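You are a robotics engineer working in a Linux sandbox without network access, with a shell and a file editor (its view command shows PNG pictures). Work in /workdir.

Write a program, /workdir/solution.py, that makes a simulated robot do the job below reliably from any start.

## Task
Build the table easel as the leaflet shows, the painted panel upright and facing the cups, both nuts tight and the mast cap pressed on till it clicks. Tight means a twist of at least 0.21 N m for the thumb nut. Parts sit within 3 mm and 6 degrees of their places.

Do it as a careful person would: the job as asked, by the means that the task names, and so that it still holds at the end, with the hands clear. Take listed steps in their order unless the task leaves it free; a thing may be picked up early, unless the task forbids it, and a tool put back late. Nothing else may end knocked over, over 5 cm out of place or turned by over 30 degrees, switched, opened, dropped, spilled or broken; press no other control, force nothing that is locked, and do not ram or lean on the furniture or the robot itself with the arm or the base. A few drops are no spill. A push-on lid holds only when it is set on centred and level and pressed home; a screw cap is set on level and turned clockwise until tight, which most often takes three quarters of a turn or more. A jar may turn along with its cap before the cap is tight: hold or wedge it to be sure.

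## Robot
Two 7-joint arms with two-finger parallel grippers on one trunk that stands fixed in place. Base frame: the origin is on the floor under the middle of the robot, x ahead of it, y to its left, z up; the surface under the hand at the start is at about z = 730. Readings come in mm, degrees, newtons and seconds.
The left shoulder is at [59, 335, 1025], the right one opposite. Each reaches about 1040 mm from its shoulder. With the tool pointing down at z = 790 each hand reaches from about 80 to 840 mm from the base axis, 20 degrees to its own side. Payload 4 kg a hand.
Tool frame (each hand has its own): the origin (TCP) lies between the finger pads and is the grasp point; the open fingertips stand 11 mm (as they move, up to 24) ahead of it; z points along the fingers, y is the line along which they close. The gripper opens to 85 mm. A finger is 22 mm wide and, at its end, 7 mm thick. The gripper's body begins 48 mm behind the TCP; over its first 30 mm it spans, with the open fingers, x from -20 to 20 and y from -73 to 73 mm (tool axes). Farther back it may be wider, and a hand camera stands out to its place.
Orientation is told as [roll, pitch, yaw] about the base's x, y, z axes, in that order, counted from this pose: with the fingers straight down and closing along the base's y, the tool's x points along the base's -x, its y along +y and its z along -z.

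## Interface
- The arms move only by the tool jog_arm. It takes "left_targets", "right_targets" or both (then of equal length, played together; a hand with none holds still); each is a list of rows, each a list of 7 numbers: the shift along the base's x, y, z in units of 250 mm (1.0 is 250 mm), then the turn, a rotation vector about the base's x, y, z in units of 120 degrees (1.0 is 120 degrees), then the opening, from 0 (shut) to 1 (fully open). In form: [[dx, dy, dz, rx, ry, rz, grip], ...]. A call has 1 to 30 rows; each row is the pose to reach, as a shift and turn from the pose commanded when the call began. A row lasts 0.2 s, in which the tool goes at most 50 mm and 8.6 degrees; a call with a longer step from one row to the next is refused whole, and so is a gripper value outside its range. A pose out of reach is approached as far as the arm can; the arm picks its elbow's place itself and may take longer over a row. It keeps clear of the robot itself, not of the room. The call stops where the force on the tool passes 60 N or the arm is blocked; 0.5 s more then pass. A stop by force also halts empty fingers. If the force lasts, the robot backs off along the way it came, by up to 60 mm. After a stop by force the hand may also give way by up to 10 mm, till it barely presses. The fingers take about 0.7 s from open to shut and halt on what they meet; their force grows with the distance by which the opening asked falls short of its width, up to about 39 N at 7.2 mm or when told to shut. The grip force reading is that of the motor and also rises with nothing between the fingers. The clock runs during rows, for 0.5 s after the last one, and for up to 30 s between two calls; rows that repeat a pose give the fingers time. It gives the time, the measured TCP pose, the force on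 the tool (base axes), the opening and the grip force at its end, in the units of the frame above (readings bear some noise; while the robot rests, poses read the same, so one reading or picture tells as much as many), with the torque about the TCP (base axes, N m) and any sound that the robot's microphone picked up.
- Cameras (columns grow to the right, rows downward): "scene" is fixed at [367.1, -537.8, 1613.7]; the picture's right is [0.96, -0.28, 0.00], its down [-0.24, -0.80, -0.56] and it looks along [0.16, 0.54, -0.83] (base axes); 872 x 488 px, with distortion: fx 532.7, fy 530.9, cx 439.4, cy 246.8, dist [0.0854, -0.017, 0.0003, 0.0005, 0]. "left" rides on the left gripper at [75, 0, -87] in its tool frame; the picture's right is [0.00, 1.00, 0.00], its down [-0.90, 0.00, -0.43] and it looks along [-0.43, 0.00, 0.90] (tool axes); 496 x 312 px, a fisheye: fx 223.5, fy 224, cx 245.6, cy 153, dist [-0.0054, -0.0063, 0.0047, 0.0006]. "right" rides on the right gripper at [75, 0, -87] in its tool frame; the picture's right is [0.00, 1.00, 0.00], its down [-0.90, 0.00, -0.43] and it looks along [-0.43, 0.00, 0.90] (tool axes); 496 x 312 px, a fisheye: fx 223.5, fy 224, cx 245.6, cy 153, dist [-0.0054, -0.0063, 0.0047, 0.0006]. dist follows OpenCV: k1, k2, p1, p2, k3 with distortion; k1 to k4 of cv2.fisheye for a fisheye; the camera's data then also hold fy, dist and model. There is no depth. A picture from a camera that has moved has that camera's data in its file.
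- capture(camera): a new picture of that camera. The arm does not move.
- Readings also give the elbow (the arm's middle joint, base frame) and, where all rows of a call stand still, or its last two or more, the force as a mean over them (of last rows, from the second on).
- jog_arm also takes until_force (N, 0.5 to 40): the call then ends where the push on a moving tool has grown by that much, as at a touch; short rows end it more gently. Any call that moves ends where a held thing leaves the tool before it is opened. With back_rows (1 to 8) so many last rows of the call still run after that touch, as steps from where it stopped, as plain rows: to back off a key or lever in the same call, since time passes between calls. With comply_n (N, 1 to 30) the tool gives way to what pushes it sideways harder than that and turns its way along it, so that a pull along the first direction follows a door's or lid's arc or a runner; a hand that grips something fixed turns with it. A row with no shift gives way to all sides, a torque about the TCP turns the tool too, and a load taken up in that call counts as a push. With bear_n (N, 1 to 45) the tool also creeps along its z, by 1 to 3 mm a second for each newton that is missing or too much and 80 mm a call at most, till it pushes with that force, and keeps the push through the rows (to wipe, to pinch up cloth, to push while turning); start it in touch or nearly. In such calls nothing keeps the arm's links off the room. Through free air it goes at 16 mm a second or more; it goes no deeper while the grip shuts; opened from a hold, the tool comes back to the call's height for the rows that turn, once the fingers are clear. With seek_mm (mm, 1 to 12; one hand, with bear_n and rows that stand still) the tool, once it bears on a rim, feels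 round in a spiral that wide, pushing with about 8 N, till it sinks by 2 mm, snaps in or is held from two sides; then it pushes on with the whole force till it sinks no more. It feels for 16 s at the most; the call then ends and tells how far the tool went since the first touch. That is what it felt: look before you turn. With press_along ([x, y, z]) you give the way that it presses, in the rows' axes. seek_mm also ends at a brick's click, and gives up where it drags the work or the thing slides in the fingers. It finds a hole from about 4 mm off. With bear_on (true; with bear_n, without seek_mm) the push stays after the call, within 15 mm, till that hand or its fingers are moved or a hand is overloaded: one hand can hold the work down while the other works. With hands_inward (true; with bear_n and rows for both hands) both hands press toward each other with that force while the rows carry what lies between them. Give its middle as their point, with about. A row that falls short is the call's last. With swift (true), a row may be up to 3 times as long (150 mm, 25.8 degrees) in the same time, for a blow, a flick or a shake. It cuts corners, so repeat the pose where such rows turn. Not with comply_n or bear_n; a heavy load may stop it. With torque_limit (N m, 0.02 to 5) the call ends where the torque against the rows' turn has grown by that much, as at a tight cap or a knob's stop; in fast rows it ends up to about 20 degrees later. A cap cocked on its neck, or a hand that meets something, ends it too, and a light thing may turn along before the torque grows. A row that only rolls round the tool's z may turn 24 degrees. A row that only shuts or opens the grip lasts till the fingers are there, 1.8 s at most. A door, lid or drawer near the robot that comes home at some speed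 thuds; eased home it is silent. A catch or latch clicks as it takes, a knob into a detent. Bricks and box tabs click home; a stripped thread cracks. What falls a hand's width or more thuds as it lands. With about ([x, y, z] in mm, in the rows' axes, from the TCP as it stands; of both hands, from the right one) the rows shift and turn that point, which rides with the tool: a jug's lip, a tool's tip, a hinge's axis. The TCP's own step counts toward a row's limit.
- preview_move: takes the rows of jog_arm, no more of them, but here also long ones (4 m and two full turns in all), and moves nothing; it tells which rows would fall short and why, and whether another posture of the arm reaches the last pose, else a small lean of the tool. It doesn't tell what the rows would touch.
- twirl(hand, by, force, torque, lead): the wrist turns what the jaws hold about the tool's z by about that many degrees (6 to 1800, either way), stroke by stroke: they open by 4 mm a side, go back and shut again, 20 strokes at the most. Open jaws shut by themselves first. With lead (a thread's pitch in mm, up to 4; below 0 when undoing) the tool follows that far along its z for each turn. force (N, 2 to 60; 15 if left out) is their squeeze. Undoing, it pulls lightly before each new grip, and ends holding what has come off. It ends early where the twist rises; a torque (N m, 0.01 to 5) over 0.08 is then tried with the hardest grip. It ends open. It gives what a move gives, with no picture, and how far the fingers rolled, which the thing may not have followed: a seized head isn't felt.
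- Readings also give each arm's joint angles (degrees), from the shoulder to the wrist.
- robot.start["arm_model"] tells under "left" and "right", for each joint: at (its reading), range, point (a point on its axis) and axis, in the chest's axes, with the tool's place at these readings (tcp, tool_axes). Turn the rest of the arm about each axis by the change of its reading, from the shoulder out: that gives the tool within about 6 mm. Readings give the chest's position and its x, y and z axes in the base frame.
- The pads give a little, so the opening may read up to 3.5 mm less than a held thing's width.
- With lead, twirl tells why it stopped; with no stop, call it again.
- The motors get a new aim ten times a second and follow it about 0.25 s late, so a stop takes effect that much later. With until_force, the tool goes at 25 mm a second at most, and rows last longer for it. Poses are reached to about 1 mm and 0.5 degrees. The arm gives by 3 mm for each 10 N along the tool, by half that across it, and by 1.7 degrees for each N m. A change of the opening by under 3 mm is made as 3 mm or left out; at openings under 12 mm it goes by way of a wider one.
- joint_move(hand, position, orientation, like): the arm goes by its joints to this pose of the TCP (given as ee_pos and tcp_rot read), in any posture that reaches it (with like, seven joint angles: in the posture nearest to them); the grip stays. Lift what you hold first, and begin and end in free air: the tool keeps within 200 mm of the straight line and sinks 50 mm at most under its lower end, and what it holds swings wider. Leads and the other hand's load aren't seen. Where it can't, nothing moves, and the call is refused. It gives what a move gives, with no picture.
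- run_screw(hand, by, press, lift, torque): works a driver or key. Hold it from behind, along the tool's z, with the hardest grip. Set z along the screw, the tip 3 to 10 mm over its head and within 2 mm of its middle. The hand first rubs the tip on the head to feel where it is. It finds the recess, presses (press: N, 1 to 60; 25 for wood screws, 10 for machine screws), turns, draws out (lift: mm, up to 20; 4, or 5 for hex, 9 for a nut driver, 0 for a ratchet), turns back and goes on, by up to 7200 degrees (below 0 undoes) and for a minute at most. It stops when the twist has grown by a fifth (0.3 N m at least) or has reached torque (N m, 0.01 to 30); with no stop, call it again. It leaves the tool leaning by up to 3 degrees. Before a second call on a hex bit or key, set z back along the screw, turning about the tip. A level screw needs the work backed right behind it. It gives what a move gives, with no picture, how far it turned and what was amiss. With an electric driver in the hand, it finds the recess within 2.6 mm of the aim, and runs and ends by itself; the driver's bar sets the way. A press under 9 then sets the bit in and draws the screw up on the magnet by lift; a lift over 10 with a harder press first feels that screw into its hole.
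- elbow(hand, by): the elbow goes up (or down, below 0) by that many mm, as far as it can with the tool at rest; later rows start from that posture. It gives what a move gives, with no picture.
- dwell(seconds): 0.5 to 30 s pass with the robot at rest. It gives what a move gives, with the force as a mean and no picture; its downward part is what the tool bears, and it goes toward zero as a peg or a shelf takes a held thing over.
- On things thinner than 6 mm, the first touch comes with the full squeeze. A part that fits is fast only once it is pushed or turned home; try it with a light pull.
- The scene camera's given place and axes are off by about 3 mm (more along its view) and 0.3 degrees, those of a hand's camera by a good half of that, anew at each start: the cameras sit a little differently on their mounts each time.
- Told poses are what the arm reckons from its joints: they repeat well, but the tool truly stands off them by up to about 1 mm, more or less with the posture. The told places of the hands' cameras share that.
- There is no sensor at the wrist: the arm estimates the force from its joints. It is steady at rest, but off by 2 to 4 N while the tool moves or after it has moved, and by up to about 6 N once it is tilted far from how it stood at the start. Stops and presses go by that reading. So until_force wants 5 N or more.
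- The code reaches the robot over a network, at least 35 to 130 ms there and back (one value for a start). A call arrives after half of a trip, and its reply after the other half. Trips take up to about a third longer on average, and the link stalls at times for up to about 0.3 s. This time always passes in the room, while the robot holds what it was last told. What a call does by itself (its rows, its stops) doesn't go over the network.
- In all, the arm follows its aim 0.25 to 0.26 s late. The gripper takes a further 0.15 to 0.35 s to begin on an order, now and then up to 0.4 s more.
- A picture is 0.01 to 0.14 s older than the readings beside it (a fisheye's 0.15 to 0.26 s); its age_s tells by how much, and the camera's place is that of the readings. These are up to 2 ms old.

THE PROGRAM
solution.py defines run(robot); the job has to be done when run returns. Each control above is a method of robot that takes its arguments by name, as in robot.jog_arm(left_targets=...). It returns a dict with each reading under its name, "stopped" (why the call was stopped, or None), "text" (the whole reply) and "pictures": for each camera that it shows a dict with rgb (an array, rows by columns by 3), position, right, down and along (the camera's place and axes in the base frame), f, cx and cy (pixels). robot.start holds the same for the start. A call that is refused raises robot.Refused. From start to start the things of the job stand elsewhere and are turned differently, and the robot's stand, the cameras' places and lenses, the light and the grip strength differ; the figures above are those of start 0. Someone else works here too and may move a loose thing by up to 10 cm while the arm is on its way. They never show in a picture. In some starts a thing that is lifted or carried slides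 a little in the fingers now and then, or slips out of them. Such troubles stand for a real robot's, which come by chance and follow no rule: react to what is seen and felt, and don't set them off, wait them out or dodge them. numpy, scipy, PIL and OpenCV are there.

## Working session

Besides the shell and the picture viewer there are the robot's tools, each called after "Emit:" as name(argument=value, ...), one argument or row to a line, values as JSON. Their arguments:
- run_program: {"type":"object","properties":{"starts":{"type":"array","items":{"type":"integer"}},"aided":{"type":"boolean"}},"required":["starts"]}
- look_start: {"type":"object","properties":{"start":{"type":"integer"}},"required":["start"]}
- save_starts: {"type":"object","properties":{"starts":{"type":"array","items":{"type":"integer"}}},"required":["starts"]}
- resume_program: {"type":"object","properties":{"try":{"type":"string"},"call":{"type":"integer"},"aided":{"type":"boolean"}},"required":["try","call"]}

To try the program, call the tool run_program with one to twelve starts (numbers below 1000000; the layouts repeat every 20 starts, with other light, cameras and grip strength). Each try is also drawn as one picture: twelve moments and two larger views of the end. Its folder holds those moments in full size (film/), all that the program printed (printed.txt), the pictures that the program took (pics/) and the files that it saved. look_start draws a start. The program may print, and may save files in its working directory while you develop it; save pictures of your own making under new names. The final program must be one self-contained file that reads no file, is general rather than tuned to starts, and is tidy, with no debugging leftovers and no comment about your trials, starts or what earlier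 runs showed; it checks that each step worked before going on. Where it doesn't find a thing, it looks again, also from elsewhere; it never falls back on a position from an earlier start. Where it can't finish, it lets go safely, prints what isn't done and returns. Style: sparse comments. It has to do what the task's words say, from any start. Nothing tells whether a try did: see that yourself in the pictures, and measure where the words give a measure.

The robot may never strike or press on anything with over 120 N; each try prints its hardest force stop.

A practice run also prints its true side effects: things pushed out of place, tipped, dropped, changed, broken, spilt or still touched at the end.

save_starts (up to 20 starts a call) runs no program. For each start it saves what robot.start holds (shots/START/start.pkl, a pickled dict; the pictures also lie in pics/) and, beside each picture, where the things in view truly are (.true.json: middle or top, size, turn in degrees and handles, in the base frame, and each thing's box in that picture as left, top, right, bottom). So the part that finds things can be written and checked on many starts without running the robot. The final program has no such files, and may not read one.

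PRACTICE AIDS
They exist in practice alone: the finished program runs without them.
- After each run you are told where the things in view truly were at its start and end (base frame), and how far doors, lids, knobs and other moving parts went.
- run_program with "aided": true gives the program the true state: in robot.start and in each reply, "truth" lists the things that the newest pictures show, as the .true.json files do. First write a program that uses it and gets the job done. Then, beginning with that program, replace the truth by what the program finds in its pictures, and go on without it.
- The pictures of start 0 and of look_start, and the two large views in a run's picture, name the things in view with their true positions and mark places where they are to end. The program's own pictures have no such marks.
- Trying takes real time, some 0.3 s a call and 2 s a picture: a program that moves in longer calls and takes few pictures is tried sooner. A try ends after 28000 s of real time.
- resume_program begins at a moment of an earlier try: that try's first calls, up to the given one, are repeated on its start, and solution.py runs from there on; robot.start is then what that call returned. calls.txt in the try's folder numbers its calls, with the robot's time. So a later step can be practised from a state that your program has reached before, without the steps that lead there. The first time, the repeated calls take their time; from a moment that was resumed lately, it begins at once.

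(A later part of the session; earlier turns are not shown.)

Emit:
run_program(
  starts=[128,129,130,131,132,133,134,135,136,137,138,139],
)

```text
start 128: the program ran to its end; ended at 1192 s after 632 calls; force stops 0; side effects: none; picture: runs/054_start128/film.png
truly, at the start (base frame, mm): easel upright middle [502.0, 190.0, 752.0], turned -90.0 degrees; thick washer middle [365.0, -185.0, 752.0], turned -90.0 degrees; white water cup middle [529.0, -286.0, 759.0], turned -130.0 degrees; easel upright middle [502.0, 246.0, 752.0], turned -90.0 degrees; thick washer middle [365.0, -235.0, 752.0], turned -90.0 degrees; white water cup middle [641.0, 8.0, 759.0], turned -177.0 degrees; dark peg middle [453.0, -175.0, 750.0], turned -90.0 degrees; dark peg middle [453.0, -227.0, 750.0], turned -90.0 degrees; dark peg middle [437.0, -279.0, 750.0], turned -90.0 degrees; grooved ledge middle [361.0, -45.0, 757.0], turned 95.0 degrees; easel cross rail middle [429.0, 324.0, 753.0], turned -6.0 degrees; short mast middle [412.0, 377.0, 749.0], turned -90.0 degrees; painted panel middle [598.0, -295.0, 817.0], turned -90.0 degrees; panel clamp middle [507.0, 442.0, 747.0], turned 61.0 degrees; thumb nut middle [480.0, -349.0, 749.0], turned 179.0 degrees; thumb nut middle [489.0, -416.0, 749.0], turned 137.0 degrees
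truly, at the end (base frame, mm): easel upright middle [560.0, -85.0, 850.0], turned -92.0 degrees; white water cup middle [480.0, 41.0, 777.0], turned -116.0 degrees; easel upright middle [560.0, 95.0, 850.0], turned -93.0 degrees; white water cup middle [480.0, -30.0, 777.0], turned -176.0 degrees; dark peg middle [558.0, 95.0, 800.0], turned -91.0 degrees; grooved ledge middle [553.0, 5.0, 818.0], turned -90.0 degrees; easel cross rail middle [560.0, 5.0, 925.0], turned -90.0 degrees; short mast middle [560.0, 4.0, 958.0], turned -89.0 degrees; painted panel middle [537.0, 5.0, 888.0], turned -90.0 degrees; panel clamp middle [548.0, 4.0, 965.0], turned -89.0 degrees; thumb nut middle [560.0, -85.0, 947.0], turned 172.0 degrees; thumb nut middle [560.0, 95.0, 947.0], turned 156.0 degrees; mast cap middle [560.0, 4.0, 1003.0], turned 129.0 degrees

start 129: the program ran to its end; ended at 1341 s after 685 calls; force stops 0; side effects: none; picture: runs/054_start129/film.png
truly, at the start (base frame, mm): easel upright middle [602.0, 340.0, 752.0], turned -90.0 degrees; thick washer middle [465.0, -35.0, 752.0], turned -90.0 degrees; white water cup middle [619.0, -314.0, 749.0], turned -5.0 degrees; easel upright middle [602.0, 396.0, 752.0], turned -90.0 degrees; thick washer middle [465.0, -85.0, 752.0], turned -90.0 degrees; white water cup middle [780.0, 41.0, 752.0], turned -86.0 degrees; dark peg middle [553.0, -25.0, 750.0], turned -90.0 degrees; dark peg middle [553.0, -77.0, 750.0], turned -90.0 degrees; dark peg middle [537.0, -129.0, 750.0], turned -90.0 degrees; grooved ledge middle [475.0, 155.0, 757.0], turned -90.0 degrees; easel cross rail middle [590.0, 460.0, 753.0], turned 0.0 degrees; short mast middle [512.0, 527.0, 749.0],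 turned -90.0 degrees; painted panel middle [698.0, -145.0, 817.0], turned -90.0 degrees; panel clamp middle [602.0, 583.0, 747.0], turned -24.0 degrees; thumb nut middle [541.0, -269.0, 749.0], turned 71.0 degrees; thumb nut middle [506.0, -189.0, 749.0], turned -64.0 degrees
truly, at the end (base frame, mm): easel upright middle [659.0, 65.0, 850.0], turned -93.0 degrees; thick washer middle [659.0, 65.0, 938.0], turned -96.0 degrees; white water cup middle [580.0, 191.0, 777.0], turned 101.0 degrees; easel upright middle [660.0, 245.0, 850.0], turned -93.0 degrees; thick washer middle [660.0, 245.0, 938.0], turned -76.0 degrees; white water cup middle [580.0, 119.0, 777.0], turned -93.0 degrees; grooved ledge middle [653.0, 155.0, 818.0], turned -90.0 degrees; easel cross rail middle [659.0, 155.0, 925.0], turned -90.0 degrees; short mast middle [660.0, 155.0, 958.0], turned -90.0 degrees; painted panel middle [637.0, 156.0, 888.0], turned -90.0 degrees; panel clamp middle [647.0, 155.0, 964.0], turned -90.0 degrees; thumb nut middle [660.0, 245.0, 947.0], turned 107.0 degrees; thumb nut middle [659.0, 65.0, 947.0], turned -73.0 degrees; mast cap middle [661.0, 155.0, 1003.0], turned 39.0 degrees

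start 130: the program ran to its end; ended at 1383 s after 721 calls; force stops 0; side effects: none; picture: runs/054_start130/film.png
truly, at the start (base frame, mm): easel upright middle [452.0, 340.0, 752.0], turned -90.0 degrees; thick washer middle [315.0, -35.0, 752.0], turned -90.0 degrees; white water cup middle [479.0, -314.0, 749.0], turned -2.0 degrees; easel upright middle [452.0, 396.0, 752.0], turned -90.0 degrees; thick washer middle [315.0, -85.0, 752.0], turned -90.0 degrees; white water cup middle [625.0, -173.0, 752.0], turned 134.0 degrees; dark peg middle [403.0, -25.0, 750.0], turned -90.0 degrees; dark peg middle [403.0, -77.0, 750.0], turned -90.0 degrees; dark peg middle [387.0, -129.0, 750.0], turned -90.0 degrees; grooved ledge middle [294.0, 279.0, 757.0], turned -88.0 degrees; easel cross rail middle [440.0, 460.0, 753.0], turned 0.0 degrees; short mast middle [362.0, 527.0, 749.0], turned -90.0 degrees; painted panel middle [549.0, -145.0, 817.0], turned -90.0 degrees; panel clamp middle [449.0, 601.0, 744.0], turned -85.0 degrees; thumb nut middle [392.0, -273.0, 749.0], turned 102.0 degrees; thumb nut middle [462.0, -199.0, 749.0], turned -75.0 degrees
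truly, at the end (base frame, mm): easel upright middle [510.0, 65.0, 850.0], turned -92.0 degrees; thick washer middle [510.0, 65.0, 938.0], turned -95.0 degrees; white water cup middle [430.0, 191.0, 777.0], turned 136.0 degrees; easel upright middle [509.0, 245.0, 850.0], turned -92.0 degrees; white water cup middle [430.0, 120.0, 777.0], turned 167.0 degrees; dark peg middle [515.0, 155.0, 927.0], turned -90.0 degrees; grooved ledge middle [503.0, 155.0, 818.0], turned -90.0 degrees; easel cross rail middle [509.0, 155.0, 925.0], turned -90.0 degrees; short mast middle [509.0, 154.0, 958.0], turned -90.0 degrees; painted panel middle [486.0, 155.0, 888.0], turned -90.0 degrees; panel clamp middle [497.0, 154.0, 964.0], turned -90.0 degrees; thumb nut middle [509.0, 245.0, 947.0], turned 58.0 degrees; thumb nut middle [510.0, 65.0, 947.0], turned -91.0 degrees; mast cap middle [510.0, 154.0, 1003.0], turned 77.0 degrees

start 131: the program ran to its end; ended at 1157 s after 614 calls; force stops 0; side effects: none; picture: runs/054_start131/film.png
truly, at the start (base frame, mm): easel upright middle [502.0, 190.0, 752.0], turned -90.0 degrees; thick washer middle [365.0, -185.0, 752.0], turned -90.0 degrees; white water cup middle [365.0, -318.0, 759.0], turned -75.0 degrees; easel upright middle [502.0, 246.0, 752.0], turned -90.0 degrees; thick washer middle [365.0, -235.0, 752.0], turned -90.0 degrees; white water cup middle [639.0, -165.0, 759.0], turned 152.0 degrees; dark peg middle [453.0, -175.0, 750.0], turned -90.0 degrees; dark peg middle [453.0, -227.0, 750.0], turned -90.0 degrees; dark peg middle [437.0, -279.0, 750.0], turned -90.0 degrees; grooved ledge middle [375.0, 5.0, 757.0], turned -90.0 degrees; easel cross rail middle [402.0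, 457.0, 743.0], turned 177.0 degrees; short mast middle [412.0, 377.0, 749.0], turned -90.0 degrees; painted panel middle [599.0, -295.0, 817.0], turned -90.0 degrees; panel clamp middle [620.0, 347.0, 749.0], turned -39.0 degrees; thumb nut middle [316.0, -135.0, 742.0], turned -93.0 degrees; thumb nut middle [500.0, -439.0, 744.0], turned 178.0 degrees
truly, at the end (base frame, mm): easel upright middle [561.0, -85.0, 850.0], turned -92.0 degrees; white water cup middle [481.0, -31.0, 777.0], turned -60.0 degrees; easel upright middle [560.0, 95.0, 850.0], turned -90.0 degrees; thick washer middle [559.0, 95.0, 938.0], turned -83.0 degrees; white water cup middle [480.0, 40.0, 777.0], turned 171.0 degrees; grooved ledge middle [553.0, 5.0, 818.0], turned -90.0 degrees; easel cross rail middle [560.0, 5.0, 925.0], turned 91.0 degrees; short mast middle [561.0, 5.0, 958.0], turned -89.0 degrees; painted panel middle [538.0, 5.0, 888.0], turned -90.0 degrees; panel clamp middle [549.0, 5.0, 964.0], turned -89.0 degrees; thumb nut middle [561.0, -85.0, 947.0], turned 179.0 degrees; thumb nut middle [560.0, 95.0, 947.0], turned -54.0 degrees; mast cap middle [563.0, 5.0, 1003.0], turned -56.0 degrees
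Not done: a nut was not felt to be tight

start 132: the program ran to its end; ended at 1195 s after 616 calls; force stops 0; side effects: none; picture: runs/054_start132/film.png
truly, at the start (base frame, mm): easel upright middle [502.0, 240.0, 752.0], turned -90.0 degrees; thick washer middle [365.0, -135.0, 752.0], turned -90.0 degrees; white water cup middle [480.0, -338.0, 759.0], turned 59.0 degrees; easel upright middle [502.0, 296.0, 752.0], turned -90.0 degrees; thick washer middle [365.0, -185.0, 752.0], turned -90.0 degrees; white water cup middle [654.0, -212.0, 759.0], turned -149.0 degrees; dark peg middle [453.0, -125.0, 750.0], turned -90.0 degrees; dark peg middle [453.0, -177.0, 750.0], turned -90.0 degrees; dark peg middle [437.0, -229.0, 750.0], turned -90.0 degrees; grooved ledge middle [325.0, 79.0, 757.0], turned 80.0 degrees; easel cross rail middle [490.0, 360.0, 753.0], turned 0.0 degrees; short mast middle [412.0, 427.0, 749.0], turned -90.0 degrees; painted panel middle [599.0, -245.0, 817.0], turned -90.0 degrees; panel clamp middle [518.0, 427.0, 753.0], turned -90.0 degrees; thumb nut middle [418.0, -52.0, 749.0], turned -5.0 degrees; thumb nut middle [501.0, -234.0, 749.0], turned 148.0 degrees
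truly, at the end (base frame, mm): easel upright middle [560.0, -35.0, 850.0], turned -92.0 degrees; thick washer middle [561.0, -35.0, 938.0], turned -81.0 degrees; white water cup middle [480.0, 91.0, 777.0], turned 75.0 degrees; easel upright middle [560.0, 145.0, 850.0], turned -92.0 degrees; white water cup middle [481.0, 20.0, 777.0], turned -139.0 degrees; dark peg middle [566.0, 54.0, 927.0], turned -90.0 degrees; grooved ledge middle [553.0, 55.0, 818.0], turned -90.0 degrees; easel cross rail middle [560.0, 55.0, 925.0], turned -89.0 degrees; short mast middle [561.0, 54.0, 958.0], turned -89.0 degrees; painted panel middle [537.0, 54.0, 888.0], turned -90.0 degrees; panel clamp middle [549.0, 54.0, 964.0], turned -89.0 degrees; thumb nut middle [560.0, -35.0, 947.0], turned -13.0 degrees; thumb nut middle [560.0, 145.0, 947.0], turned 154.0 degrees; mast cap middle [562.0, 54.0, 1003.0], turned -108.0 degrees

start 133: the program ran to its end; ended at 1192 s after 644 calls; force stops 0; side effects: none; picture: runs/054_start133/film.png
truly, at the start (base frame, mm): easel upright middle [602.0, 290.0, 752.0], turned -90.0 degrees; thick washer middle [465.0, -85.0, 752.0], turned -90.0 degrees; white water cup middle [570.0, -321.0, 759.0], turned 31.0 degrees; easel upright middle [602.0, 346.0, 752.0], turned -90.0 degrees; thick washer middle [465.0, -135.0, 752.0], turned -90.0 degrees; white water cup middle [688.0, -85.0, 759.0], turned 178.0 degrees; dark peg middle [553.0, -75.0, 750.0], turned -90.0 degrees; dark peg middle [553.0, -127.0, 750.0], turned -90.0 degrees; dark peg middle [537.0, -179.0, 750.0], turned -90.0 degrees; grooved ledge middle [480.0, 139.0, 757.0], turned 97.0 degrees; easel cross rail middle [658.0, 432.0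, 753.0], turned 4.0 degrees; short mast middle [512.0, 477.0, 749.0], turned -90.0 degrees; painted panel middle [698.0, -195.0, 817.0], turned -90.0 degrees; panel clamp middle [706.0, 536.0, 744.0], turned 176.0 degrees; thumb nut middle [507.0, -311.0, 749.0], turned 72.0 degrees; thumb nut middle [428.0, -267.0, 749.0], turned 116.0 degrees
truly, at the end (base frame, mm): easel upright middle [660.0, 15.0, 850.0], turned -92.0 degrees; thick washer middle [660.0, 15.0, 938.0], turned -87.0 degrees; white water cup middle [581.0, 142.0, 777.0], turned 64.0 degrees; easel upright middle [660.0, 196.0, 850.0], turned -92.0 degrees; thick washer middle [660.0, 196.0, 938.0], turned -93.0 degrees; white water cup middle [580.0, 69.0, 777.0], turned -166.0 degrees; dark peg middle [666.0, 106.0, 927.0], turned -91.0 degrees; grooved ledge middle [653.0, 105.0, 818.0], turned -90.0 degrees; easel cross rail middle [659.0, 106.0, 925.0], turned -90.0 degrees; short mast middle [660.0, 106.0, 958.0], turned -90.0 degrees; painted panel middle [636.0, 106.0, 888.0], turned -90.0 degrees; panel clamp middle [647.0, 105.0, 964.0], turned -90.0 degrees; thumb nut middle [660.0, 15.0, 947.0], turned 78.0 degrees; thumb nut middle [660.0, 196.0, 947.0], turned 146.0 degrees; mast cap middle [660.0, 106.0, 1003.0], turned 109.0 degrees

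start 134: the program ran to its end; ended at 1263 s after 654 calls; force stops 0; side effects: none; picture: runs/054_start134/film.png
truly, at the start (base frame, mm): easel upright middle [652.0, 190.0, 752.0], turned -90.0 degrees; thick washer middle [515.0, -185.0, 752.0], turned -90.0 degrees; white water cup middle [608.0, -441.0, 753.0], turned 86.0 degrees; easel upright middle [652.0, 246.0, 752.0], turned -90.0 degrees; thick washer middle [515.0, -235.0, 752.0], turned -90.0 degrees; white water cup middle [842.0, -274.0, 747.0], turned 164.0 degrees; dark peg middle [603.0, -175.0, 750.0], turned -90.0 degrees; dark peg middle [603.0, -227.0, 750.0], turned -90.0 degrees; dark peg middle [587.0, -279.0, 750.0], turned -90.0 degrees; grooved ledge middle [485.0, 17.0, 757.0], turned -92.0 degrees; easel cross rail middle [544.0, 339.0, 753.0], turned 179.0 degrees; short mast middle [562.0, 377.0, 749.0], turned -90.0 degrees; painted panel middle [748.0, -295.0, 817.0], turned -90.0 degrees; panel clamp middle [761.0, 448.0, 743.0], turned -11.0 degrees; thumb nut middle [690.0, -270.0, 749.0], turned 146.0 degrees; thumb nut middle [466.0, -432.0, 740.0], turned 106.0 degrees
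truly, at the end (base frame, mm): easel upright middle [675.0, -84.0, 850.0], turned -92.0 degrees; thick washer middle [675.0, -84.0, 938.0], turned -94.0 degrees; white water cup middle [594.0, 41.0, 777.0], turned 130.0 degrees; easel upright middle [674.0, 96.0, 850.0], turned -92.0 degrees; thick washer middle [674.0, 96.0, 938.0], turned -78.0 degrees; white water cup middle [595.0, -31.0, 777.0], turned -180.0 degrees; dark peg middle [680.0, 6.0, 927.0], turned -90.0 degrees; grooved ledge middle [667.0, 6.0, 818.0], turned -90.0 degrees; easel cross rail middle [675.0, 6.0, 925.0], turned 90.0 degrees; short mast middle [676.0, 6.0, 958.0], turned -90.0 degrees; painted panel middle [652.0, 6.0, 888.0], turned -89.0 degrees; panel clamp middle [664.0, 6.0, 964.0], turned -90.0 degrees; thumb nut middle [675.0, -84.0, 947.0], turned 139.0 degrees; thumb nut middle [673.0, 96.0, 947.0], turned -115.0 degrees; mast cap middle [677.0, 6.0, 1003.0], turned -7.0 degrees

start 135: the program ran to its end; ended at 1269 s after 716 calls; force stops 0; side effects: none; picture: runs/054_start135/film.png
truly, at the start (base frame, mm): easel upright middle [552.0, 240.0, 752.0], turned -90.0 degrees; thick washer middle [415.0, -135.0, 752.0], turned -90.0 degrees; white water cup middle [524.0, -357.0, 759.0], turned 96.0 degrees; easel upright middle [552.0, 296.0, 752.0], turned -90.0 degrees; thick washer middle [415.0, -185.0, 752.0], turned -90.0 degrees; white water cup middle [606.0, -277.0, 759.0], turned -83.0 degrees; dark peg middle [503.0, -125.0, 750.0], turned -90.0 degrees; dark peg middle [503.0, -177.0, 750.0], turned -90.0 degrees; dark peg middle [487.0, -229.0, 750.0], turned -90.0 degrees; grooved ledge middle [425.0, 91.0, 757.0],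 turned -74.0 degrees; easel cross rail middle [540.0, 360.0, 753.0], turned 0.0 degrees; short mast middle [462.0, 427.0, 749.0], turned -90.0 degrees; painted panel middle [649.0, -245.0, 817.0], turned -90.0 degrees; panel clamp middle [549.0, 499.0, 745.0], turned 94.0 degrees; thumb nut middle [366.0, -357.0, 742.0], turned -107.0 degrees; thumb nut middle [457.0, -340.0, 749.0], turned 25.0 degrees
truly, at the end (base frame, mm): easel upright middle [610.0, -35.0, 850.0], turned -92.0 degrees; white water cup middle [529.0, 91.0, 777.0], turned 108.0 degrees; easel upright middle [609.0, 145.0, 850.0], turned -92.0 degrees; thick washer middle [609.0, 145.0, 938.0], turned -88.0 degrees; white water cup middle [530.0, 18.0, 777.0], turned -68.0 degrees; dark peg middle [615.0, 55.0, 927.0], turned -92.0 degrees; grooved ledge middle [602.0, 55.0, 818.0], turned -90.0 degrees; easel cross rail middle [609.0, 55.0, 925.0], turned -89.0 degrees; short mast middle [609.0, 55.0, 958.0], turned -90.0 degrees; painted panel middle [586.0, 55.0, 888.0], turned -90.0 degrees; panel clamp middle [597.0, 55.0, 965.0], turned -90.0 degrees; thumb nut middle [609.0, 145.0, 947.0], turned 144.0 degrees; thumb nut middle [610.0, -35.0, 947.0], turned 33.0 degrees; mast cap middle [610.0, 55.0, 1003.0], turned -133.0 degrees

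start 136: the program ran to its end; ended at 1372 s after 777 calls; force stops 0; side effects: none; picture: runs/054_start136/film.png
truly, at the start (base frame, mm): easel upright middle [652.0, 290.0, 752.0], turned -90.0 degrees; thick washer middle [515.0, -85.0, 752.0], turned -90.0 degrees; white water cup middle [569.0, -315.0, 759.0], turned 161.0 degrees; easel upright middle [652.0, 346.0, 752.0], turned -90.0 degrees; thick washer middle [515.0, -135.0, 752.0], turned -90.0 degrees; white water cup middle [845.0, -66.0, 749.0], turned -87.0 degrees; dark peg middle [603.0, -75.0, 750.0], turned -90.0 degrees; dark peg middle [603.0, -127.0, 750.0], turned -90.0 degrees; dark peg middle [587.0, -179.0, 750.0], turned -90.0 degrees; grooved ledge middle [498.0, 121.0, 757.0], turned -70.0 degrees; easel cross rail middle [640.0, 410.0, 753.0], turned 0.0 degrees; short mast middle [562.0, 477.0, 749.0], turned -90.0 degrees; painted panel middle [749.0, -195.0, 817.0], turned -90.0 degrees; panel clamp middle [686.0, 491.0, 753.0], turned 83.0 degrees; thumb nut middle [500.0, -179.0, 749.0], turned 31.0 degrees; thumb nut middle [659.0, -238.0, 749.0], turned 131.0 degrees
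truly, at the end (base frame, mm): easel upright middle [693.0, 16.0, 850.0], turned -92.0 degrees; white water cup middle [613.0, 141.0, 777.0], turned 177.0 degrees; easel upright middle [692.0, 196.0, 850.0], turned -92.0 degrees; white water cup middle [613.0, 69.0, 777.0], turned -50.0 degrees; dark peg middle [697.0, 105.0, 926.0], turned -89.0 degrees; grooved ledge middle [685.0, 106.0, 818.0], turned -90.0 degrees; easel cross rail middle [692.0, 105.0, 925.0], turned -90.0 degrees; short mast middle [692.0, 105.0, 958.0], turned -90.0 degrees; painted panel middle [669.0, 105.0, 888.0], turned -90.0 degrees; panel clamp middle [680.0, 104.0, 964.0], turned -90.0 degrees; thumb nut middle [692.0, 196.0, 947.0], turned 35.0 degrees; thumb nut middle [693.0, 16.0, 947.0], turned 130.0 degrees; mast cap middle [693.0, 105.0, 1003.0], turned 93.0 degrees

start 137: the program ran to its end; ended at 1297 s after 667 calls; force stops 0; side effects: none; picture: runs/054_start137/film.png
truly, at the start (base frame, mm): easel upright middle [602.0, 290.0, 752.0], turned -90.0 degrees; thick washer middle [465.0, -85.0, 752.0], turned -90.0 degrees; white water cup middle [523.0, -246.0, 759.0], turned -15.0 degrees; easel upright middle [602.0, 346.0, 752.0], turned -90.0 degrees; thick washer middle [465.0, -135.0, 752.0], turned -90.0 degrees; white water cup middle [776.0, -224.0, 747.0], turned 142.0 degrees; dark peg middle [553.0, -75.0, 750.0], turned -90.0 degrees; dark peg middle [553.0, -127.0, 750.0], turned -90.0 degrees; dark peg middle [537.0, -179.0, 750.0], turned -90.0 degrees; grooved ledge middle [475.0, 105.0, 757.0], turned -90.0 degrees; easel cross rail middle [590.0, 410.0, 753.0], turned 0.0 degrees; short mast middle [512.0, 477.0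, 749.0], turned -90.0 degrees; painted panel middle [698.0, -195.0, 817.0], turned -90.0 degrees; panel clamp middle [437.0, 533.0, 744.0], turned -96.0 degrees; thumb nut middle [454.0, -315.0, 749.0], turned -164.0 degrees; thumb nut middle [636.0, -142.0, 749.0], turned -121.0 degrees
truly, at the end (base frame, mm): easel upright middle [660.0, 15.0, 850.0], turned -92.0 degrees; white water cup middle [580.0, 69.0, 777.0], turned 1.0 degrees; easel upright middle [660.0, 195.0, 850.0], turned -92.0 degrees; thick washer middle [659.0, 195.0, 938.0], turned -83.0 degrees; white water cup middle [580.0, 141.0, 777.0], turned 142.0 degrees; grooved ledge middle [653.0, 105.0, 818.0], turned -90.0 degrees; easel cross rail middle [660.0, 105.0, 925.0], turned -90.0 degrees; short mast middle [661.0, 105.0, 958.0], turned -90.0 degrees; painted panel middle [636.0, 105.0, 888.0], turned -90.0 degrees; panel clamp middle [648.0, 106.0, 964.0], turned -90.0 degrees; thumb nut middle [660.0, 195.0, 947.0], turned 163.0 degrees; mast cap middle [662.0, 105.0, 1003.0], turned 150.0 degrees

start 138: the program ran to its end; ended at 1160 s after 623 calls; force stops 0; side effects: none; picture: runs/054_start138/film.png
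truly, at the start (base frame, mm): easel upright middle [552.0, 290.0, 752.0], turned -90.0 degrees; thick washer middle [415.0, -85.0, 752.0], turned -90.0 degrees; white water cup middle [392.0, -306.0, 759.0], turned 121.0 degrees; easel upright middle [552.0, 346.0, 752.0], turned -90.0 degrees; thick washer middle [415.0, -135.0, 752.0], turned -90.0 degrees; white water cup middle [726.0, -149.0, 747.0], turned 36.0 degrees; dark peg middle [503.0, -75.0, 750.0], turned -90.0 degrees; dark peg middle [503.0, -127.0, 750.0], turned -90.0 degrees; dark peg middle [487.0, -179.0, 750.0], turned -90.0 degrees; grooved ledge middle [425.0, 105.0, 757.0], turned -90.0 degrees; easel cross rail middle [565.0, 407.0, 753.0], turned 9.0 degrees; short mast middle [462.0, 477.0, 749.0], turned -90.0 degrees; painted panel middle [648.0, -195.0, 817.0], turned -90.0 degrees; panel clamp middle [404.0, 375.0, 749.0], turned 76.0 degrees; thumb nut middle [366.0, -117.0, 742.0], turned -17.0 degrees; thumb nut middle [568.0, -221.0, 749.0], turned 94.0 degrees
truly, at the end (base frame, mm): easel upright middle [611.0, 15.0, 850.0], turned -92.0 degrees; thick washer middle [611.0, 15.0, 938.0], turned -81.0 degrees; white water cup middle [531.0, 141.0, 777.0], turned 135.0 degrees; easel upright middle [611.0, 195.0, 850.0], turned -92.0 degrees; white water cup middle [531.0, 69.0, 777.0], turned 52.0 degrees; dark peg middle [618.0, 104.0, 927.0], turned -92.0 degrees; grooved ledge middle [604.0, 105.0, 818.0], turned -90.0 degrees; easel cross rail middle [610.0, 105.0, 925.0], turned -90.0 degrees; short mast middle [611.0, 104.0, 958.0], turned -90.0 degrees; painted panel middle [588.0, 106.0, 888.0], turned -90.0 degrees; panel clamp middle [599.0, 104.0, 964.0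], turned -90.0 degrees; thumb nut middle [611.0, 195.0, 947.0], turned 16.0 degrees; thumb nut middle [611.0, 15.0, 947.0], turned 90.0 degrees; mast cap middle [612.0, 104.0, 1003.0], turned 20.0 degrees

start 139: the program ran to its end; ended at 1295 s after 669 calls; force stops 0; side effects: none; picture: runs/054_start139/film.png
truly, at the start (base frame, mm): easel upright middle [502.0, 340.0, 752.0], turned -90.0 degrees; thick washer middle [365.0, -35.0, 752.0], turned -90.0 degrees; white water cup middle [401.0, -260.0, 759.0], turned -88.0 degrees; easel upright middle [502.0, 396.0, 752.0], turned -90.0 degrees; thick washer middle [365.0, -85.0, 752.0], turned -90.0 degrees; white water cup middle [649.0, -12.0, 759.0], turned 177.0 degrees; dark peg middle [453.0, -25.0, 750.0], turned -90.0 degrees; dark peg middle [453.0, -77.0, 750.0], turned -90.0 degrees; dark peg middle [437.0, -129.0, 750.0], turned -90.0 degrees; grooved ledge middle [318.0, 146.0, 756.0], turned 81.0 degrees; easel cross rail middle [438.0, 458.0, 753.0], turned 2.0 degrees; short mast middle [412.0, 527.0, 749.0], turned -90.0 degrees; painted panel middle [598.0, -145.0, 817.0], turned -90.0 degrees; panel clamp middle [630.0, 574.0, 749.0], turned -50.0 degrees; thumb nut middle [536.0, -211.0, 749.0], turned 10.0 degrees; thumb nut middle [502.0, -287.0, 744.0], turned 180.0 degrees
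truly, at the end (base frame, mm): easel upright middle [561.0, 66.0, 850.0], turned -92.0 degrees; white water cup middle [480.0, 191.0, 777.0], turned -76.0 degrees; easel upright middle [559.0, 246.0, 850.0], turned -92.0 degrees; white water cup middle [480.0, 120.0, 777.0], turned 171.0 degrees; dark peg middle [565.0, 155.0, 927.0], turned -90.0 degrees; grooved ledge middle [553.0, 156.0, 818.0], turned -90.0 degrees; easel cross rail middle [560.0, 155.0, 925.0], turned -90.0 degrees; short mast middle [561.0, 155.0, 958.0], turned -90.0 degrees; painted panel middle [537.0, 156.0, 888.0], turned -90.0 degrees; panel clamp middle [549.0, 155.0, 964.0], turned -90.0 degrees; thumb nut middle [561.0, 66.0, 947.0], turned -10.0 degrees; thumb nut middle [559.0, 246.0, 947.0], turned -164.0 degrees; mast cap middle [562.0, 155.0, 1003.0], turned 98.0 degrees
```

```bash
cd /workdir && grep -n "def tighten" -A62 src/i_job.py | cut -c1-190; bash lg.sh runs/054_start131 "twirl\|tight\|nut" 230 | head -60
```

```text
949:    def tighten(self, nut, post):
950-        """Runs a nut down stroke by stroke, and goes on till the hardest grip turns it no farther."""
951-        self.use(min(self.arms, key=lambda a: norm(a.shoulder - nut.middle)))
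952-        arm, first, sweep = self.wrench(nut)
953-        self.use(arm)
954-        arm.grip, total, stops = 38, 0., 0
955-        self.reach(arm, backed(first, 25))
956-        self.push(arm, first)
957-        for _ in range(70):
958-            self.jaws(arm, 0)
959-            went, stopped = self.turn(arm, nut, sweep)
960-            total, stops = total + went, stops + 1 if stopped and went < 100 else 0
961-            sink = min(PITCH * went / 360, nut.T[2, 3] - post.T[2, 3] - SEAT)
962-            nut.T, first = shifted(nut.T, -Z * sink), shifted(first, -Z * sink)
963-            self.jaws(arm, 38)
964-            back = self.stroke(arm, arm.q, arm.aim, nut, -went)[0]
965-            self.jog({arm: [shifted(T, Z * (first[2, 3] - T[2, 3])) for T in back] + [first]})
966-            if total > RUN or stops > 1 and total > RUN / 2:
967-                break
968-        nut.T = shifted(nut.T, Z * (post.T[2, 3] + SEAT - nut.T[2, 3]))
969-        if not self.snug(arm, nut, sweep):
970-            self.faults.append('a nut was not felt to be tight')
971-        self.jog({arm: between(arm.aim, withdrawn(arm, arm.aim))})
972-        self.note('tight', [self.look(arm)], [nut], total)  # dev
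973-        return True
974-
975-    def snug(self, arm, nut, sweep):
976-        """Gives a nut its last twist. Tells whether that was felt."""
977-        if angle(arm.aim[:3, 2], -Z) < 1:
978-            self.jog({arm: self.stroke(arm, arm.q, arm.aim, nut, sweep / 2)[0] or [arm.aim]})
979-            for _ in range(4):
980-                reply = self.robot.twirl(hand=arm.name, by=120, force=60, torque=TWIST)
981-                self.read(reply)
982-                arm.aim = arm.at
983-                log('   twirl', [l for l in reply['text'].split('\n') if l.startswith(('fingers', 'strokes', 'stopped'))])  # dev
984-                if 'twist' in (reply['stopped'] or ''):
985-                    self.jaws(arm, 38)
986-                    return True
987-            self.jaws(arm, 38)
988-            return False
989-        first, felt = arm.aim, 0
990-        for _ in range(8):
991-            self.jaws(arm, 0)
992-            went, stopped = self.turn(arm, nut, min(sweep, 64), TWIST)
993-            self.jaws(arm, 38)
994-            self.jog({arm: self.stroke(arm, arm.q, arm.aim, nut, -went)[0] + [first]})
995-            felt += stopped
996-            if felt > 2:
997-                return True
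998-        return False
999-
1000-    def draw_near(self):
1001-        """Draws a base that stands at the end of the arms' reach a little closer, by its two recesses."""
1002-        base, way = self.base, -self.base.T[:3, 0]
1003-        if all(min(arm.stretch(pose(place(base.T, [0, s * POST, 200]), DOWN)) for arm in self.arms) < REACH for s in SIDES):
1004-            return
1005-        room, hull = Room([t for t in self.things if t not in (self.mat, base)]), place(base.T, base.shape.hull + Z * 9)
1006-        shift = max(itertools.takewhile(lambda d: not d or not room.touches(hull + way * d, np.full(len(hull), 8.)), range(0, 41, 5)))
1007-        hook = pose((-80, 0, tip(65) - 5), DOWN)
1008-        arm = min(self.arms, key=lambda a: a.stretch(base.T @ hook))
1009-        self.use(arm)
1010-        arm.grip = 65
1011-        if shift > 10 and self.travel(arm, backed(base.T @ hook), [base.T @ hook]):awk: warning: escape sequence `\|' treated as plain `|'
awk: fatal: cannot open file `runs/runs/054_start131/log.txt' for reading: No such file or directory
```

```bash
cd /workdir && cat lg.sh anom.sh; W=40 bash anom.sh runs/054_start* | head -90
```

```text
#!/bin/bash
# lg.sh RUN [from-pattern]: compact log
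awk -v p="${2:-==}" 'index($0,p){on=1} on' runs/$1/log.txt | grep -v 'every row is in reach' | cut -c1-${3:-230}
#!/bin/bash
# anom.sh RUN_start* : anomalies per step
for d in "$@"; do echo "## $d"; awk '/^==/{s=$2 $3; next} /moved|not there|misfit|again|STOP|blocked|caught|recover|restage|no easel|home True|shown|pressed|heard|END|Error|slip/ && !/torque grew/ && !/heard.*snap/{ if (s!=p) printf "\n%s ", s; p=s; gsub(/ +/," "); printf "|%s", substr($0,1,W)} END{print ""}' W=${W:-64} runs/$d/log.txt; done
## runs/054_start128
## runs/054_start129
## runs/054_start130
## runs/054_start131
## runs/054_start132
## runs/054_start133
## runs/054_start134
## runs/054_start135
## runs/054_start136
## runs/054_start137
## runs/054_start138
## runs/054_start139awk: fatal: cannot open file `runs/runs/054_start128/log.txt' for reading: No such file or directory
awk: fatal: cannot open file `runs/runs/054_start129/log.txt' for reading: No such file or directory
awk: fatal: cannot open file `runs/runs/054_start130/log.txt' for reading: No such file or directory
awk: fatal: cannot open file `runs/runs/054_start131/log.txt' for reading: No such file or directory
awk: fatal: cannot open file `runs/runs/054_start132/log.txt' for reading: No such file or directory
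awk: fatal: cannot open file `runs/runs/054_start133/log.txt' for reading: No such file or directory
awk: fatal: cannot open file `runs/runs/054_start134/log.txt' for reading: No such file or directory
awk: fatal: cannot open file `runs/runs/054_start135/log.txt' for reading: No such file or directory
awk: fatal: cannot open file `runs/runs/054_start136/log.txt' for reading: No such file or directory
awk: fatal: cannot open file `runs/runs/054_start137/log.txt' for reading: No such file or directory
awk: fatal: cannot open file `runs/runs/054_start138/log.txt' for reading: No such file or directory
awk: fatal: cannot open file `runs/runs/054_start139/log.txt' for reading: No such file or directory
```

```bash
cd /workdir && grep -n "twirl" runs/054_start*/log.txt | cut -c1-260; sed -n 905,948p src/i_job.py | cut -c1-190
```

```text
runs/054_start128/log.txt:172:   twirl ['fingers rolled: 12.0', 'strokes: 2', 'stopped: the twist at the wrist rose to the torque asked for']
runs/054_start128/log.txt:210:   twirl ['fingers rolled: 22.0', 'strokes: 2', 'stopped: the twist at the wrist rose to the torque asked for']
runs/054_start129/log.txt:203:   twirl ['fingers rolled: 2.0', 'strokes: 2', 'stopped: the twist at the wrist rose to the torque asked for']
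runs/054_start129/log.txt:244:   twirl ['fingers rolled: 2.0', 'strokes: 2', 'stopped: the twist at the wrist rose to the torque asked for']
runs/054_start130/log.txt:176:   twirl ['fingers rolled: 2.0', 'strokes: 2', 'stopped: the twist at the wrist rose to the torque asked for']
runs/054_start130/log.txt:219:   twirl ['fingers rolled: 0.0', 'strokes: 2', 'stopped: the twist at the wrist rose to the torque asked for']
runs/054_start131/log.txt:169:   twirl ['fingers rolled: 8.0', 'strokes: 2', 'stopped: the twist at the wrist rose to the torque asked for']
runs/054_start131/log.txt:203:   twirl ['fingers rolled: 120.0', 'strokes: 2']
runs/054_start131/log.txt:204:   twirl ['fingers rolled: 120.0', 'strokes: 2']
runs/054_start131/log.txt:205:   twirl ['fingers rolled: 120.0', 'strokes: 2']
runs/054_start131/log.txt:206:   twirl ['fingers rolled: 120.0', 'strokes: 2']
runs/054_start132/log.txt:165:   twirl ['fingers rolled: 11.0', 'strokes: 2', 'stopped: the twist at the wrist rose to the torque asked for']
runs/054_start132/log.txt:202:   twirl ['fingers rolled: 11.0', 'strokes: 2', 'stopped: the twist at the wrist rose to the torque asked for']
runs/054_start133/log.txt:164:   twirl ['fingers rolled: 2.0', 'strokes: 2', 'stopped: the twist at the wrist rose to the torque asked for']
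runs/054_start133/log.txt:223:   twirl ['fingers rolled: 2.0', 'strokes: 2', 'stopped: the twist at the wrist rose to the torque asked for']
runs/054_start134/log.txt:181:   twirl ['fingers rolled: 18.0', 'strokes: 2', 'stopped: the twist at the wrist rose to the torque asked for']
runs/054_start134/log.txt:226:   twirl ['fingers rolled: 2.0', 'strokes: 2', 'stopped: the twist at the wrist rose to the torque asked for']
runs/054_start135/log.txt:177:   twirl ['fingers rolled: 22.0', 'strokes: 2', 'stopped: the twist at the wrist rose to the torque asked for']
runs/054_start135/log.txt:226:   twirl ['fingers rolled: 22.0', 'strokes: 2', 'stopped: the twist at the wrist rose to the torque asked for']
runs/054_start136/log.txt:236:   twirl ['fingers rolled: 2.0', 'strokes: 2', 'stopped: the twist at the wrist rose to the torque asked for']
runs/054_start137/log.txt:168:   twirl ['fingers rolled: 12.0', 'strokes: 2', 'stopped: the twist at the wrist rose to the torque asked for']
runs/054_start137/log.txt:213:   twirl ['fingers rolled: 120.0', 'strokes: 2']
runs/054_start137/log.txt:214:   twirl ['fingers rolled: 1.0', 'strokes: 2', 'stopped: the twist at the wrist rose to the torque asked for']
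runs/054_start138/log.txt:159:   twirl ['fingers rolled: 12.0', 'strokes: 2', 'stopped: the twist at the wrist rose to the torque asked for']
runs/054_start138/log.txt:204:   twirl ['fingers rolled: 2.0', 'strokes: 2', 'stopped: the twist at the wrist rose to the torque asked for']
runs/054_start139/log.txt:177:   twirl ['fingers rolled: 12.0', 'strokes: 2', 'stopped: the twist at the wrist rose to the torque asked for']
runs/054_start139/log.txt:221:   twirl ['fingers rolled: 2.0', 'strokes: 2', 'stopped: the twist at the wrist rose to the torque asked for']
            self.move(arm, final @ grip.T, touching=True)
            log('   nudged', arm.name, arm.opening, arm.force, arm.moment)  # dev
            self.jaws(arm, 22)
            panel.T = final
        self.jog({arm: between(arm.aim, withdrawn(arm, arm.aim))})
        return True

    # ------------------------------------------------------------ the nuts

    def stroke(self, arm, q, tool, nut, degrees):
        """The poses of a turn about the nut's axis, as far as the arm can follow them, and the last posture."""
        upright = angle(tool[:3, 2], -Z) < 1
        axis, about = (-tool[:3, 2], tool[:3, 3]) if upright else (Z, nut.middle)
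        n = int(np.ceil(abs(degrees) / (23 if upright else 8)))
        poses = [shifted(turned(tool, axis * a, about), Z * PITCH * a / 360) for a in np.arange(1, n + 1) * -degrees / n]
        room, balls = self.room(arm, nut), hand_balls(38)
        postures = arm.follow(q, list(itertools.takewhile(lambda T: arm.stretch(T) < REACH - 2 and room.admits(balls, [T]), poses)))
        postures = list(itertools.takewhile(lambda p: arm.slack(p) > min(7, arm.slack(q) - .5), postures))
        return poses[:len(postures)], postures[-1] if postures else q

    def turn(self, arm, nut, degrees, torque=.3):
        """Turns the held nut clockwise. Tells how far it went and whether it stopped at the torque."""
        poses = self.stroke(arm, arm.q, arm.aim, nut, degrees)[0]
        if not poses:
            return 0., False
        steps = [arm.aim] + poses
        before = arm.moment  # dev
        stopped = self.jog({arm: poses}, True, torque_limit=torque)
        k = min(range(len(steps)), key=lambda i: gap(steps[i], arm.at)[1])
        went = k * gap(*steps[:2])[1]
        log('   turn %.0f of %.0f' % (went, len(poses) * gap(*steps[:2])[1]), bool(stopped), before, arm.moment, arm.force, arm.at[:3, 3], arm.opening)  # dev
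        return went, bool(stopped)

    def wrench(self, nut):
        """The arm, its first pose and the length of the longest strokes with which it can turn a nut."""
        for lean, sweep in ((0, 300), (0, 200), (7, 160), (7, 120), (14, 120), (14, 90), (21, 90), (21, 60), (28, 60)):
            for arm, R in self.overhead(nut.middle, lean, (0, 180) if lean else range(0, 360, 20)):
                tool = turned(pose(place(nut.T, Z * 8.5) - R[:, 2] * (tip(27) - 4), R), Z * sweep / 2, nut.middle)
                q = arm.route(arm.q, arm.aim, backed(tool, 25), hand_balls(38), self.room(arm, nut), [tool])[1]
                if q is not None and len(self.stroke(arm, q, tool, nut, sweep)[0]) * (8 if lean else 23) >= sweep:
                    log('   wrench', arm.name, lean, sweep)  # dev
                    return arm, tool, sweep
        raise Failed('a nut is out of reach')
```

```bash
cd /workdir && W=40 bash anom.sh $(cd runs; ls -d 054_start*) | cut -c1-260 | head -120
```

```text
## 054_start128
|restage cup left w38 [ 0. 0. 18.] c7.3 (| slip? 0.61 0.17 [ 1.3 -0.7 1.1 -0.7 -1.
('peg',-1) | STOP out of reach ["left hand out of re
('ledge',0) | slip? 0.78 0.42 [ 0.9 -1.2 -3.4 -2.7 -0| home True left 3.5 off [ 0.7 -0. 0. ] [
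('panel',0) | moved panel 7 134 268 1 [-2. 0.3 -0.1 0| slip? 0.66 0.48 [ 0.5 -2.8 -0.8 -7.9 -0| moved panel -23 73 277 1 [-2. -1. -0. -
('cup',1) | shown washer 49 117| shown washer 8 35| shown mast 56 141|END 1191.7 []
## 054_start129
|restage cup left w38 [ 0. 0. 25.] c8.5 (| slip? 0.40 0.22 [ 0.4 -0.5 -4.1 0.9 0.8|129 recover #[21, 22] cup m0.62|restage cup right w38 [ 0. 0. 18.] c7.5 
('upright',-1) | moved base 47 116 289 0 [-3.6 -0.8 -0.1| moved base 434 482 832 27 [-1.6 -2.6 -0| shown base 305 843
('upright',1) | slip? 0.83 0.71 [ 1.2 -0. 0.7 0. -0.6 0| moved base 559 576 1153 19 [-0.2 1.3 -0| moved upright 215 224 421 14 [ 1.5 -1.5
('peg',-1) | moved base 268 270 557 18 [-0.8 -2.4 -0
('ledge',0) | slip? 0.72 0.32 [ 1.1 0. -3.2 0.9 0.1 0| moved peg 8 21 64 1 [-3.6 0. 0.1 0. 0.6
('washer',-1) | slip? 0.80 0.41 [ 2.4 -1.4 -2.5 -0.1 -0
('washer',1) | slip? 0.63 0.14 [ 2.4 -0.8 -4. -0.1 -0.
('nut',-1) | moved washer 1 16 43 1 [ 0.6 -2.9 0.1 0
('nut',1) | moved nut 94 99 180 23 [-3.5 4.2 -0.2 2| caught 0.2 [-1.6 -1. 8.3]
('peg',0) | STOP stopped in row 3 (left hand): the 
('panel',0) | moved panel 18 238 468 0 [-1.6 0.4 -0.1| slip? 0.83 0.75 [ 0.6 1.5 -2.2 5.1 -0.2| slip? 0.79 0.53 [ 0.3 8.4 4.8 8.6 0.2 -| moved panel -8 154 444 2 [-5.1 2. 0.2 -
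('clamp',0) | moved mast 50 138 308 3 [-0.3 0.9 -0. -
('cap',0) | slip? 0.78 0.40 [-1.5 0.4 1.1 0.9 3.4 -| slip? 0.73 0.55 [-1. 0.3 1.4 1.3 4.6 -0| caught -0.6 [-1. -0.3 6.6]| caught -0.8 [-0.3 0. 5.9]| slip? 0.79 0.56 [-0.8 0.3 1.2 1.4 4.8 -| moved upright 32 52 138 1 [ 0. 0.9 -0. 
('cup',1) | shown clamp 160 323|END 1340.7 []
## 054_start130

('upright',1) |restage upright left w20 [ 0. 0. 80.] c6| caught 0.4 [-0.7 -2.6 8.3]| caught 0.3 [ 1.2 -2.7 9.2]| caught 0.5 [ 1.5 -0.8 8. ]| caught 0.7 [ 0.6 -1.9 9.2]| caught 0.5 [ 0.6 -2.2 5.5]| caught 0.5 [ 0.1 -2.7 8.6]
('nut',1) | caught -0.1 [ 1.3 -0.2 5.1]| caught 0.1 [ 1.6 -0.8 5.1]| caught 0.2 [ 0.9 -0.5 6.5]
('mast',0) |restage mast left w22 [ 0. 0. 32.] c7.9 |862 recover #[89, 90] mast m0.63|restage mast left w22 [ 0. 0. 32.] c8.7 
('peg',0) | STOP stopped in row 2 (left hand): the 
('panel',0) | moved panel 79 132 218 1 [-2.6 0.6 -0.2| slip? 0.84 0.57 [-0.1 5.2 -0.6 8.2 0.1 | moved panel -18 145 266 2 [-3.9 0.4 -0.
('cap',0) | slip? 0.60 0.33 [-0. 0.3 -0.4 10. 2.4 -| slip? 0.90 0.56 [-0.2 0.9 -0.6 -9. -2.4| home True left 3.9 off [ 0.4 -0.7 0. ] | pressed -0.8502295014334322 [-0.8 1.3 2| STOP stopped in row 2 (left hand): the |1176 pressed #[134] cap m0.27| moved upright
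('cup',1) | moved washer 3 16 57 1 [-5.3 -2.4 0. 0.| shown washer 53 113| shown mast 18 45| shown cap 12 25|END 1383.0 []
## 054_start131
|60 recover #[13, 14] cup m0.68|restage cup right w38 [ 0. 0. 18.] c7.3 
('peg',-1) | STOP stopped in row 2 (right hand): the
('peg',0) | STOP stopped in row 2 (right hand): the
('panel',0) | moved panel 36 129 259 0 [-1.7 0.7 -0.1| slip? 0.81 0.57 [ 0.8 -0.3 0.6 -6.2 -0.| moved panel -8 120 277 0 [-4.9 -0.5 0. 
('cup',1) |END 1156.9 ['a nut was not felt to be ti
## 054_start132

('upright',1) |restage upright left w20 [ 0. 0. 80.] c6
('panel',0) | moved panel 77 141 291 0 [-2.4 0.2 -0.1| slip? 0.87 0.72 [ 0.2 -1. 0.1 -5.8 -0.1| moved panel -22 123 273 2 [-4.1 -0.6 -0
('clamp',0) | moved clamp 112 156 305 1 [-0.1 0.2 -0.
('cap',0) | STOP stopped in row 3 (left hand): the 
('cup',-1) | slip? 0.84 0.47 [ 0.8 0.5 -2. -1.1 0.9 | slip? 0.50 0.40 [-0.7 -1.1 -0.9 -0.6 0.
('cup',1) | moved clamp 214 304 727 10 [ 0.2 0.3 -0|END 1195.0 []
## 054_start133

('washer',-1) | caught -1.5 [-0.3 0. 6.4]| caught -1.3 [0.5 0.5 0.8]| caught -1.7 [-0.3 0.3 0.7]| caught -1.3 [-0.7 0.5 4.6]
('nut',-1) | moved rail 302 327 718 16 [-1.9 0.2 -0.| moved washer -12 51 211 1 [-5.9 -0.5 -0
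('nut',1) | caught -0.1 [ 1.1 -1.7 5.5]| caught -0.1 [ 0.1 -1.8 5.2]| caught -0.2 [ 0.4 -1.5 4.2]| caught 0.1 [ 1. -1.1 3.4]| caught 0.0 [-0.7 -0.9 3.6]| caught 0.2 [-0.6 -0.8 3.7]| caught 0.1 [-1.1 -0.5 4.7]| caught 0.1 [-0.2 -1.3 5.3]| caught 0.1 [-0.4 -1.3 
('panel',0) | moved panel 80 216 465 1 [-1.7 -0.4 -0.| slip? 0.61 0.55 [ 0.2 6.8 1.4 8.9 -0.1 | slip? 0.63 0.49 [-0.9 -0.1 -3.2 4.4 0.8| moved panel -35 132 360 16 [-3.1 0.9 0.
('cap',0) | slip? 0.85 0.62 [-0.1 0.7 2.3 1.3 -0. -
('cup',1) | moved washer 2 12 49 1 [ 3.3 -0.5 0.1 -| moved clamp 143 210 567 13 [ 1.2 -0.7 0|END 1192.0 []
## 054_start134

('rail',0) | caught -1.6 [ 0.6 -1.3 5.8]| caught -1.3 [ 0.6 -2. 6.4]| caught -1.5 [ 1.7 -2.4 1.9]| caught -1.5 [ 0.9 -2.9 2. ]| caught -1.7 [ 1. -2.9 1.8]| caught -1.7 [-0.2 -2.6 6.5]| caught -1.6 [ 0. -2.3 4.3]| caught -1.6 [-0.9 -3.7 -0.3]| caught -1.5 [ 0.9
('nut',1) | caught 0.5 [2.3 0.1 3. ]| caught 0.7 [3.2 0. 2.5]| caught 0.7 [ 3.7 -0.3 2.5]
('peg',0) | STOP stopped in row 2 (right hand): the
('panel',0) | moved panel 91 136 210 1 [-2. -1.2 -0.2| moved panel -4 54 261 3 [-3.9 -0.5 -0. 
('cap',0) | STOP stopped in row 3 (left hand): the 
('cup',1) |END 1263.0 []
## 054_start135

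('peg',-1) | STOP stopped in row 2 (right hand): the
('ledge',0) | slip? 0.78 0.46 [ 0.8 1.2 -3. 1.9 -0.1 
('rail',0) | heard thud| STOP stopped in row 4 (left hand): the |252 recover #[46, 47] rail m0.88| heard thud| STOP stopped in row 10 (left hand): the|284 recover #[52, 53] rail m0.81
('nut',-1) | moved washer 19 32 55 1 [ 1.8 -1.5 0.1 
('mast',0) | home True left 8.2 off [-0.2 0.3 -0. ] 
('peg',0) | slip? 0.30 0.36 [-1.5 0.9 -1.6 -0. -0.4| slip? 0.86 0.47 [-0.6 0.6 -1.1 -0. -0.3| slip? 0.83 0.75 [ 1.8 1.1 -1.9 -0. 0.6 | slip? 0.81 0.64 [ 1.1 0.9 -1.5 -0. 0.2 | slip? 0.90 0.70 [ 1. 0.8 -1.4 0. 0.3 0.| slip? 0.92 0.67 [ 0.8 0.8 -1.4 0. 0.1 0| sl
('panel',0) | moved panel 57 229 452 3 [-2. -0.6 -0.1| moved panel 25 214 445 5 [-3.8 -0.6 -0.
('cup',1) | slip? 0.18 0.57 [-1.2 -1.1 -4.3 -0. 0.3| moved cup 14 104 274 0 [-1.1 -1.1 -4.2 |END 1268.6 []
## 054_start136
|restage cup right w38 [ 0. 0. 18.] c7.0 | slip? 0.69 0.11 [ 4.1 0. -0.7 0.1 -3.5 
('ledge',0) | slip? 0.79 0.48 [ 0.6 1.5 -1.8 0.7 -0.1
('washer',-1) | slip? 0.76 0.45 [ 3.3 1.7 -2.7 -0.2 0.1| slip? 0.82 0.48 [ 2.6 1.3 -2.1 0. -0.1 
('peg',0) | STOP stopped in row 2 (left hand): the 
('panel',0) | moved panel 60 240 467 2 [-2.2 0.7 -0.1| slip? 0.67 0.54 [ 0.8 -2.3 -3.7 4. -0.2| moved panel 48 213 437 4 [-2.4 -0.7 -0.
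('cap',0) | caught -4.4 [ 0.4 1. -0.8]| caught -0.9 [ 2.2 -1.2 4.2]| caught -0.9 [ 2.2 -0.5 4.8]| caught -1.2 [0.1 0.5 4.2]| caught -1.7 [ 1.4 0.3 -1.2]| caught -1.6 [-0.2 1.1 0.9]| caught -2.0 [1.1 0. 1.7]| caught -1.3 [0.8 2.5 5.1]| caught -1.4 [2.9 2.3 6.2]
('cup',1) |END 1371.5 []
## 054_start137

('rail',0) | STOP stopped in row 3 (left hand): the |252 recover #[46, 47] rail m0.86
('nut',-1) | moved rail 142 305 724 15 [-2.9 -0.4 -0| moved washer 7 29 92 1 [ 1.2 -2. 0.1 0.| moved washer -12 56 205 0 [-5.4 -0.3 -0
('nut',1) | moved rail 253 257 559 17 [ 1.4 0.1 0.1| moved nut 15 41 210 1 [ 0.2 -2.3 -0.2 0
('panel',0) | moved panel -14 229 379 0 [-2.6 -0.5 -0| moved panel -22 195 371 1 [-4.3 -0.9 -0
('cap',0) | STOP stopped in row 3 (left hand): the |1056 recover #[113, 114] cap m0.65
('cup',1) | moved washer -1 17 126 1 [ 1. 3.9 -0.3 | moved nut 49 129 345 5 [ 4.1 2. 0.1 -0.| shown washer 62 159|END 1297.2 []
## 054_start138

('upright',1) |restage upright left w20 [ 0. 0. 105.] c
('nut',-1) | moved rail 214 247 557 15 [-1.9 -1.4 -0
('nut',1) | caught -0.9 [1.4 2.7 5.5]| caught -0.9 [ 2.7 -1. 1.6]| caught -0.7 [-0.4 -0.9 0.7]
('peg',0) | STOP stopped in row 2 (left hand): the 
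('panel',0) | moved panel 5 196 451 4 [-1.5 0.9 -0.1 | slip? 0.65 0.46 [-1.2 -8.4 -4.1 -2.7 1.| moved panel 1 203 454 2 [-4.2 -0.5 0. 0
('clamp',0) | home True left 1.5 off [ 0.7 0.7 -0. ] 
('cap',0) | slip? 0.72 0.44 [-0.1 -0.1 1.6 -0.1 5. | slip? 0.81 0.64 [-0.9 -0.1 1.1 -0.1 4.5| STOP stopped in row 3 (left hand): the 
('cup',1) | moved clamp 167 294 631 12 [ 0.5 0.2 -0|END 1159.7 []
## 054_start139
|restage cup left w38 [ 0. 0. 18.] c7.3 (
('upright',1) |restage upright left w20 [ 0. 0. 80.] c6
('ledge',0) | slip? 0.62 0.55 [ 0.6 0.8 -2.2 1.8 0.1 
('nut',-1) | moved rail 37 222 555 7 [-3.4 -1.7 -0. 
('nut',1) | moved upright 61 94 202 6 [-1.9 0.9 -0.| caught -0.7 [ 0.6 -0.8 2.7]| caught -0.8 [ 0.6 -0.6 3. ]| moved rail 226 234 548 16 [ 2.3 0. 0.1 
('mast',0) |restage mast left w22 [ 0. 0. 32.] c7.8 
('peg',0) | STOP stopped in row 2 (left hand): the 
('panel',0) | moved panel 28 116 372 7 [-2.8 0.5 -0.2| moved panel 2 201 364 10 [-4.2 0.1 -0.1
('cap',0) | caught -1.3 [ 0.9 -1.9 1.6]| moved upright 4 61 139 3 [-0.1 1.8 0. -
('cup',1) |1230 recover #[135, 136] cup m0.84| shown peg 0 3|END 1295.4 []
```

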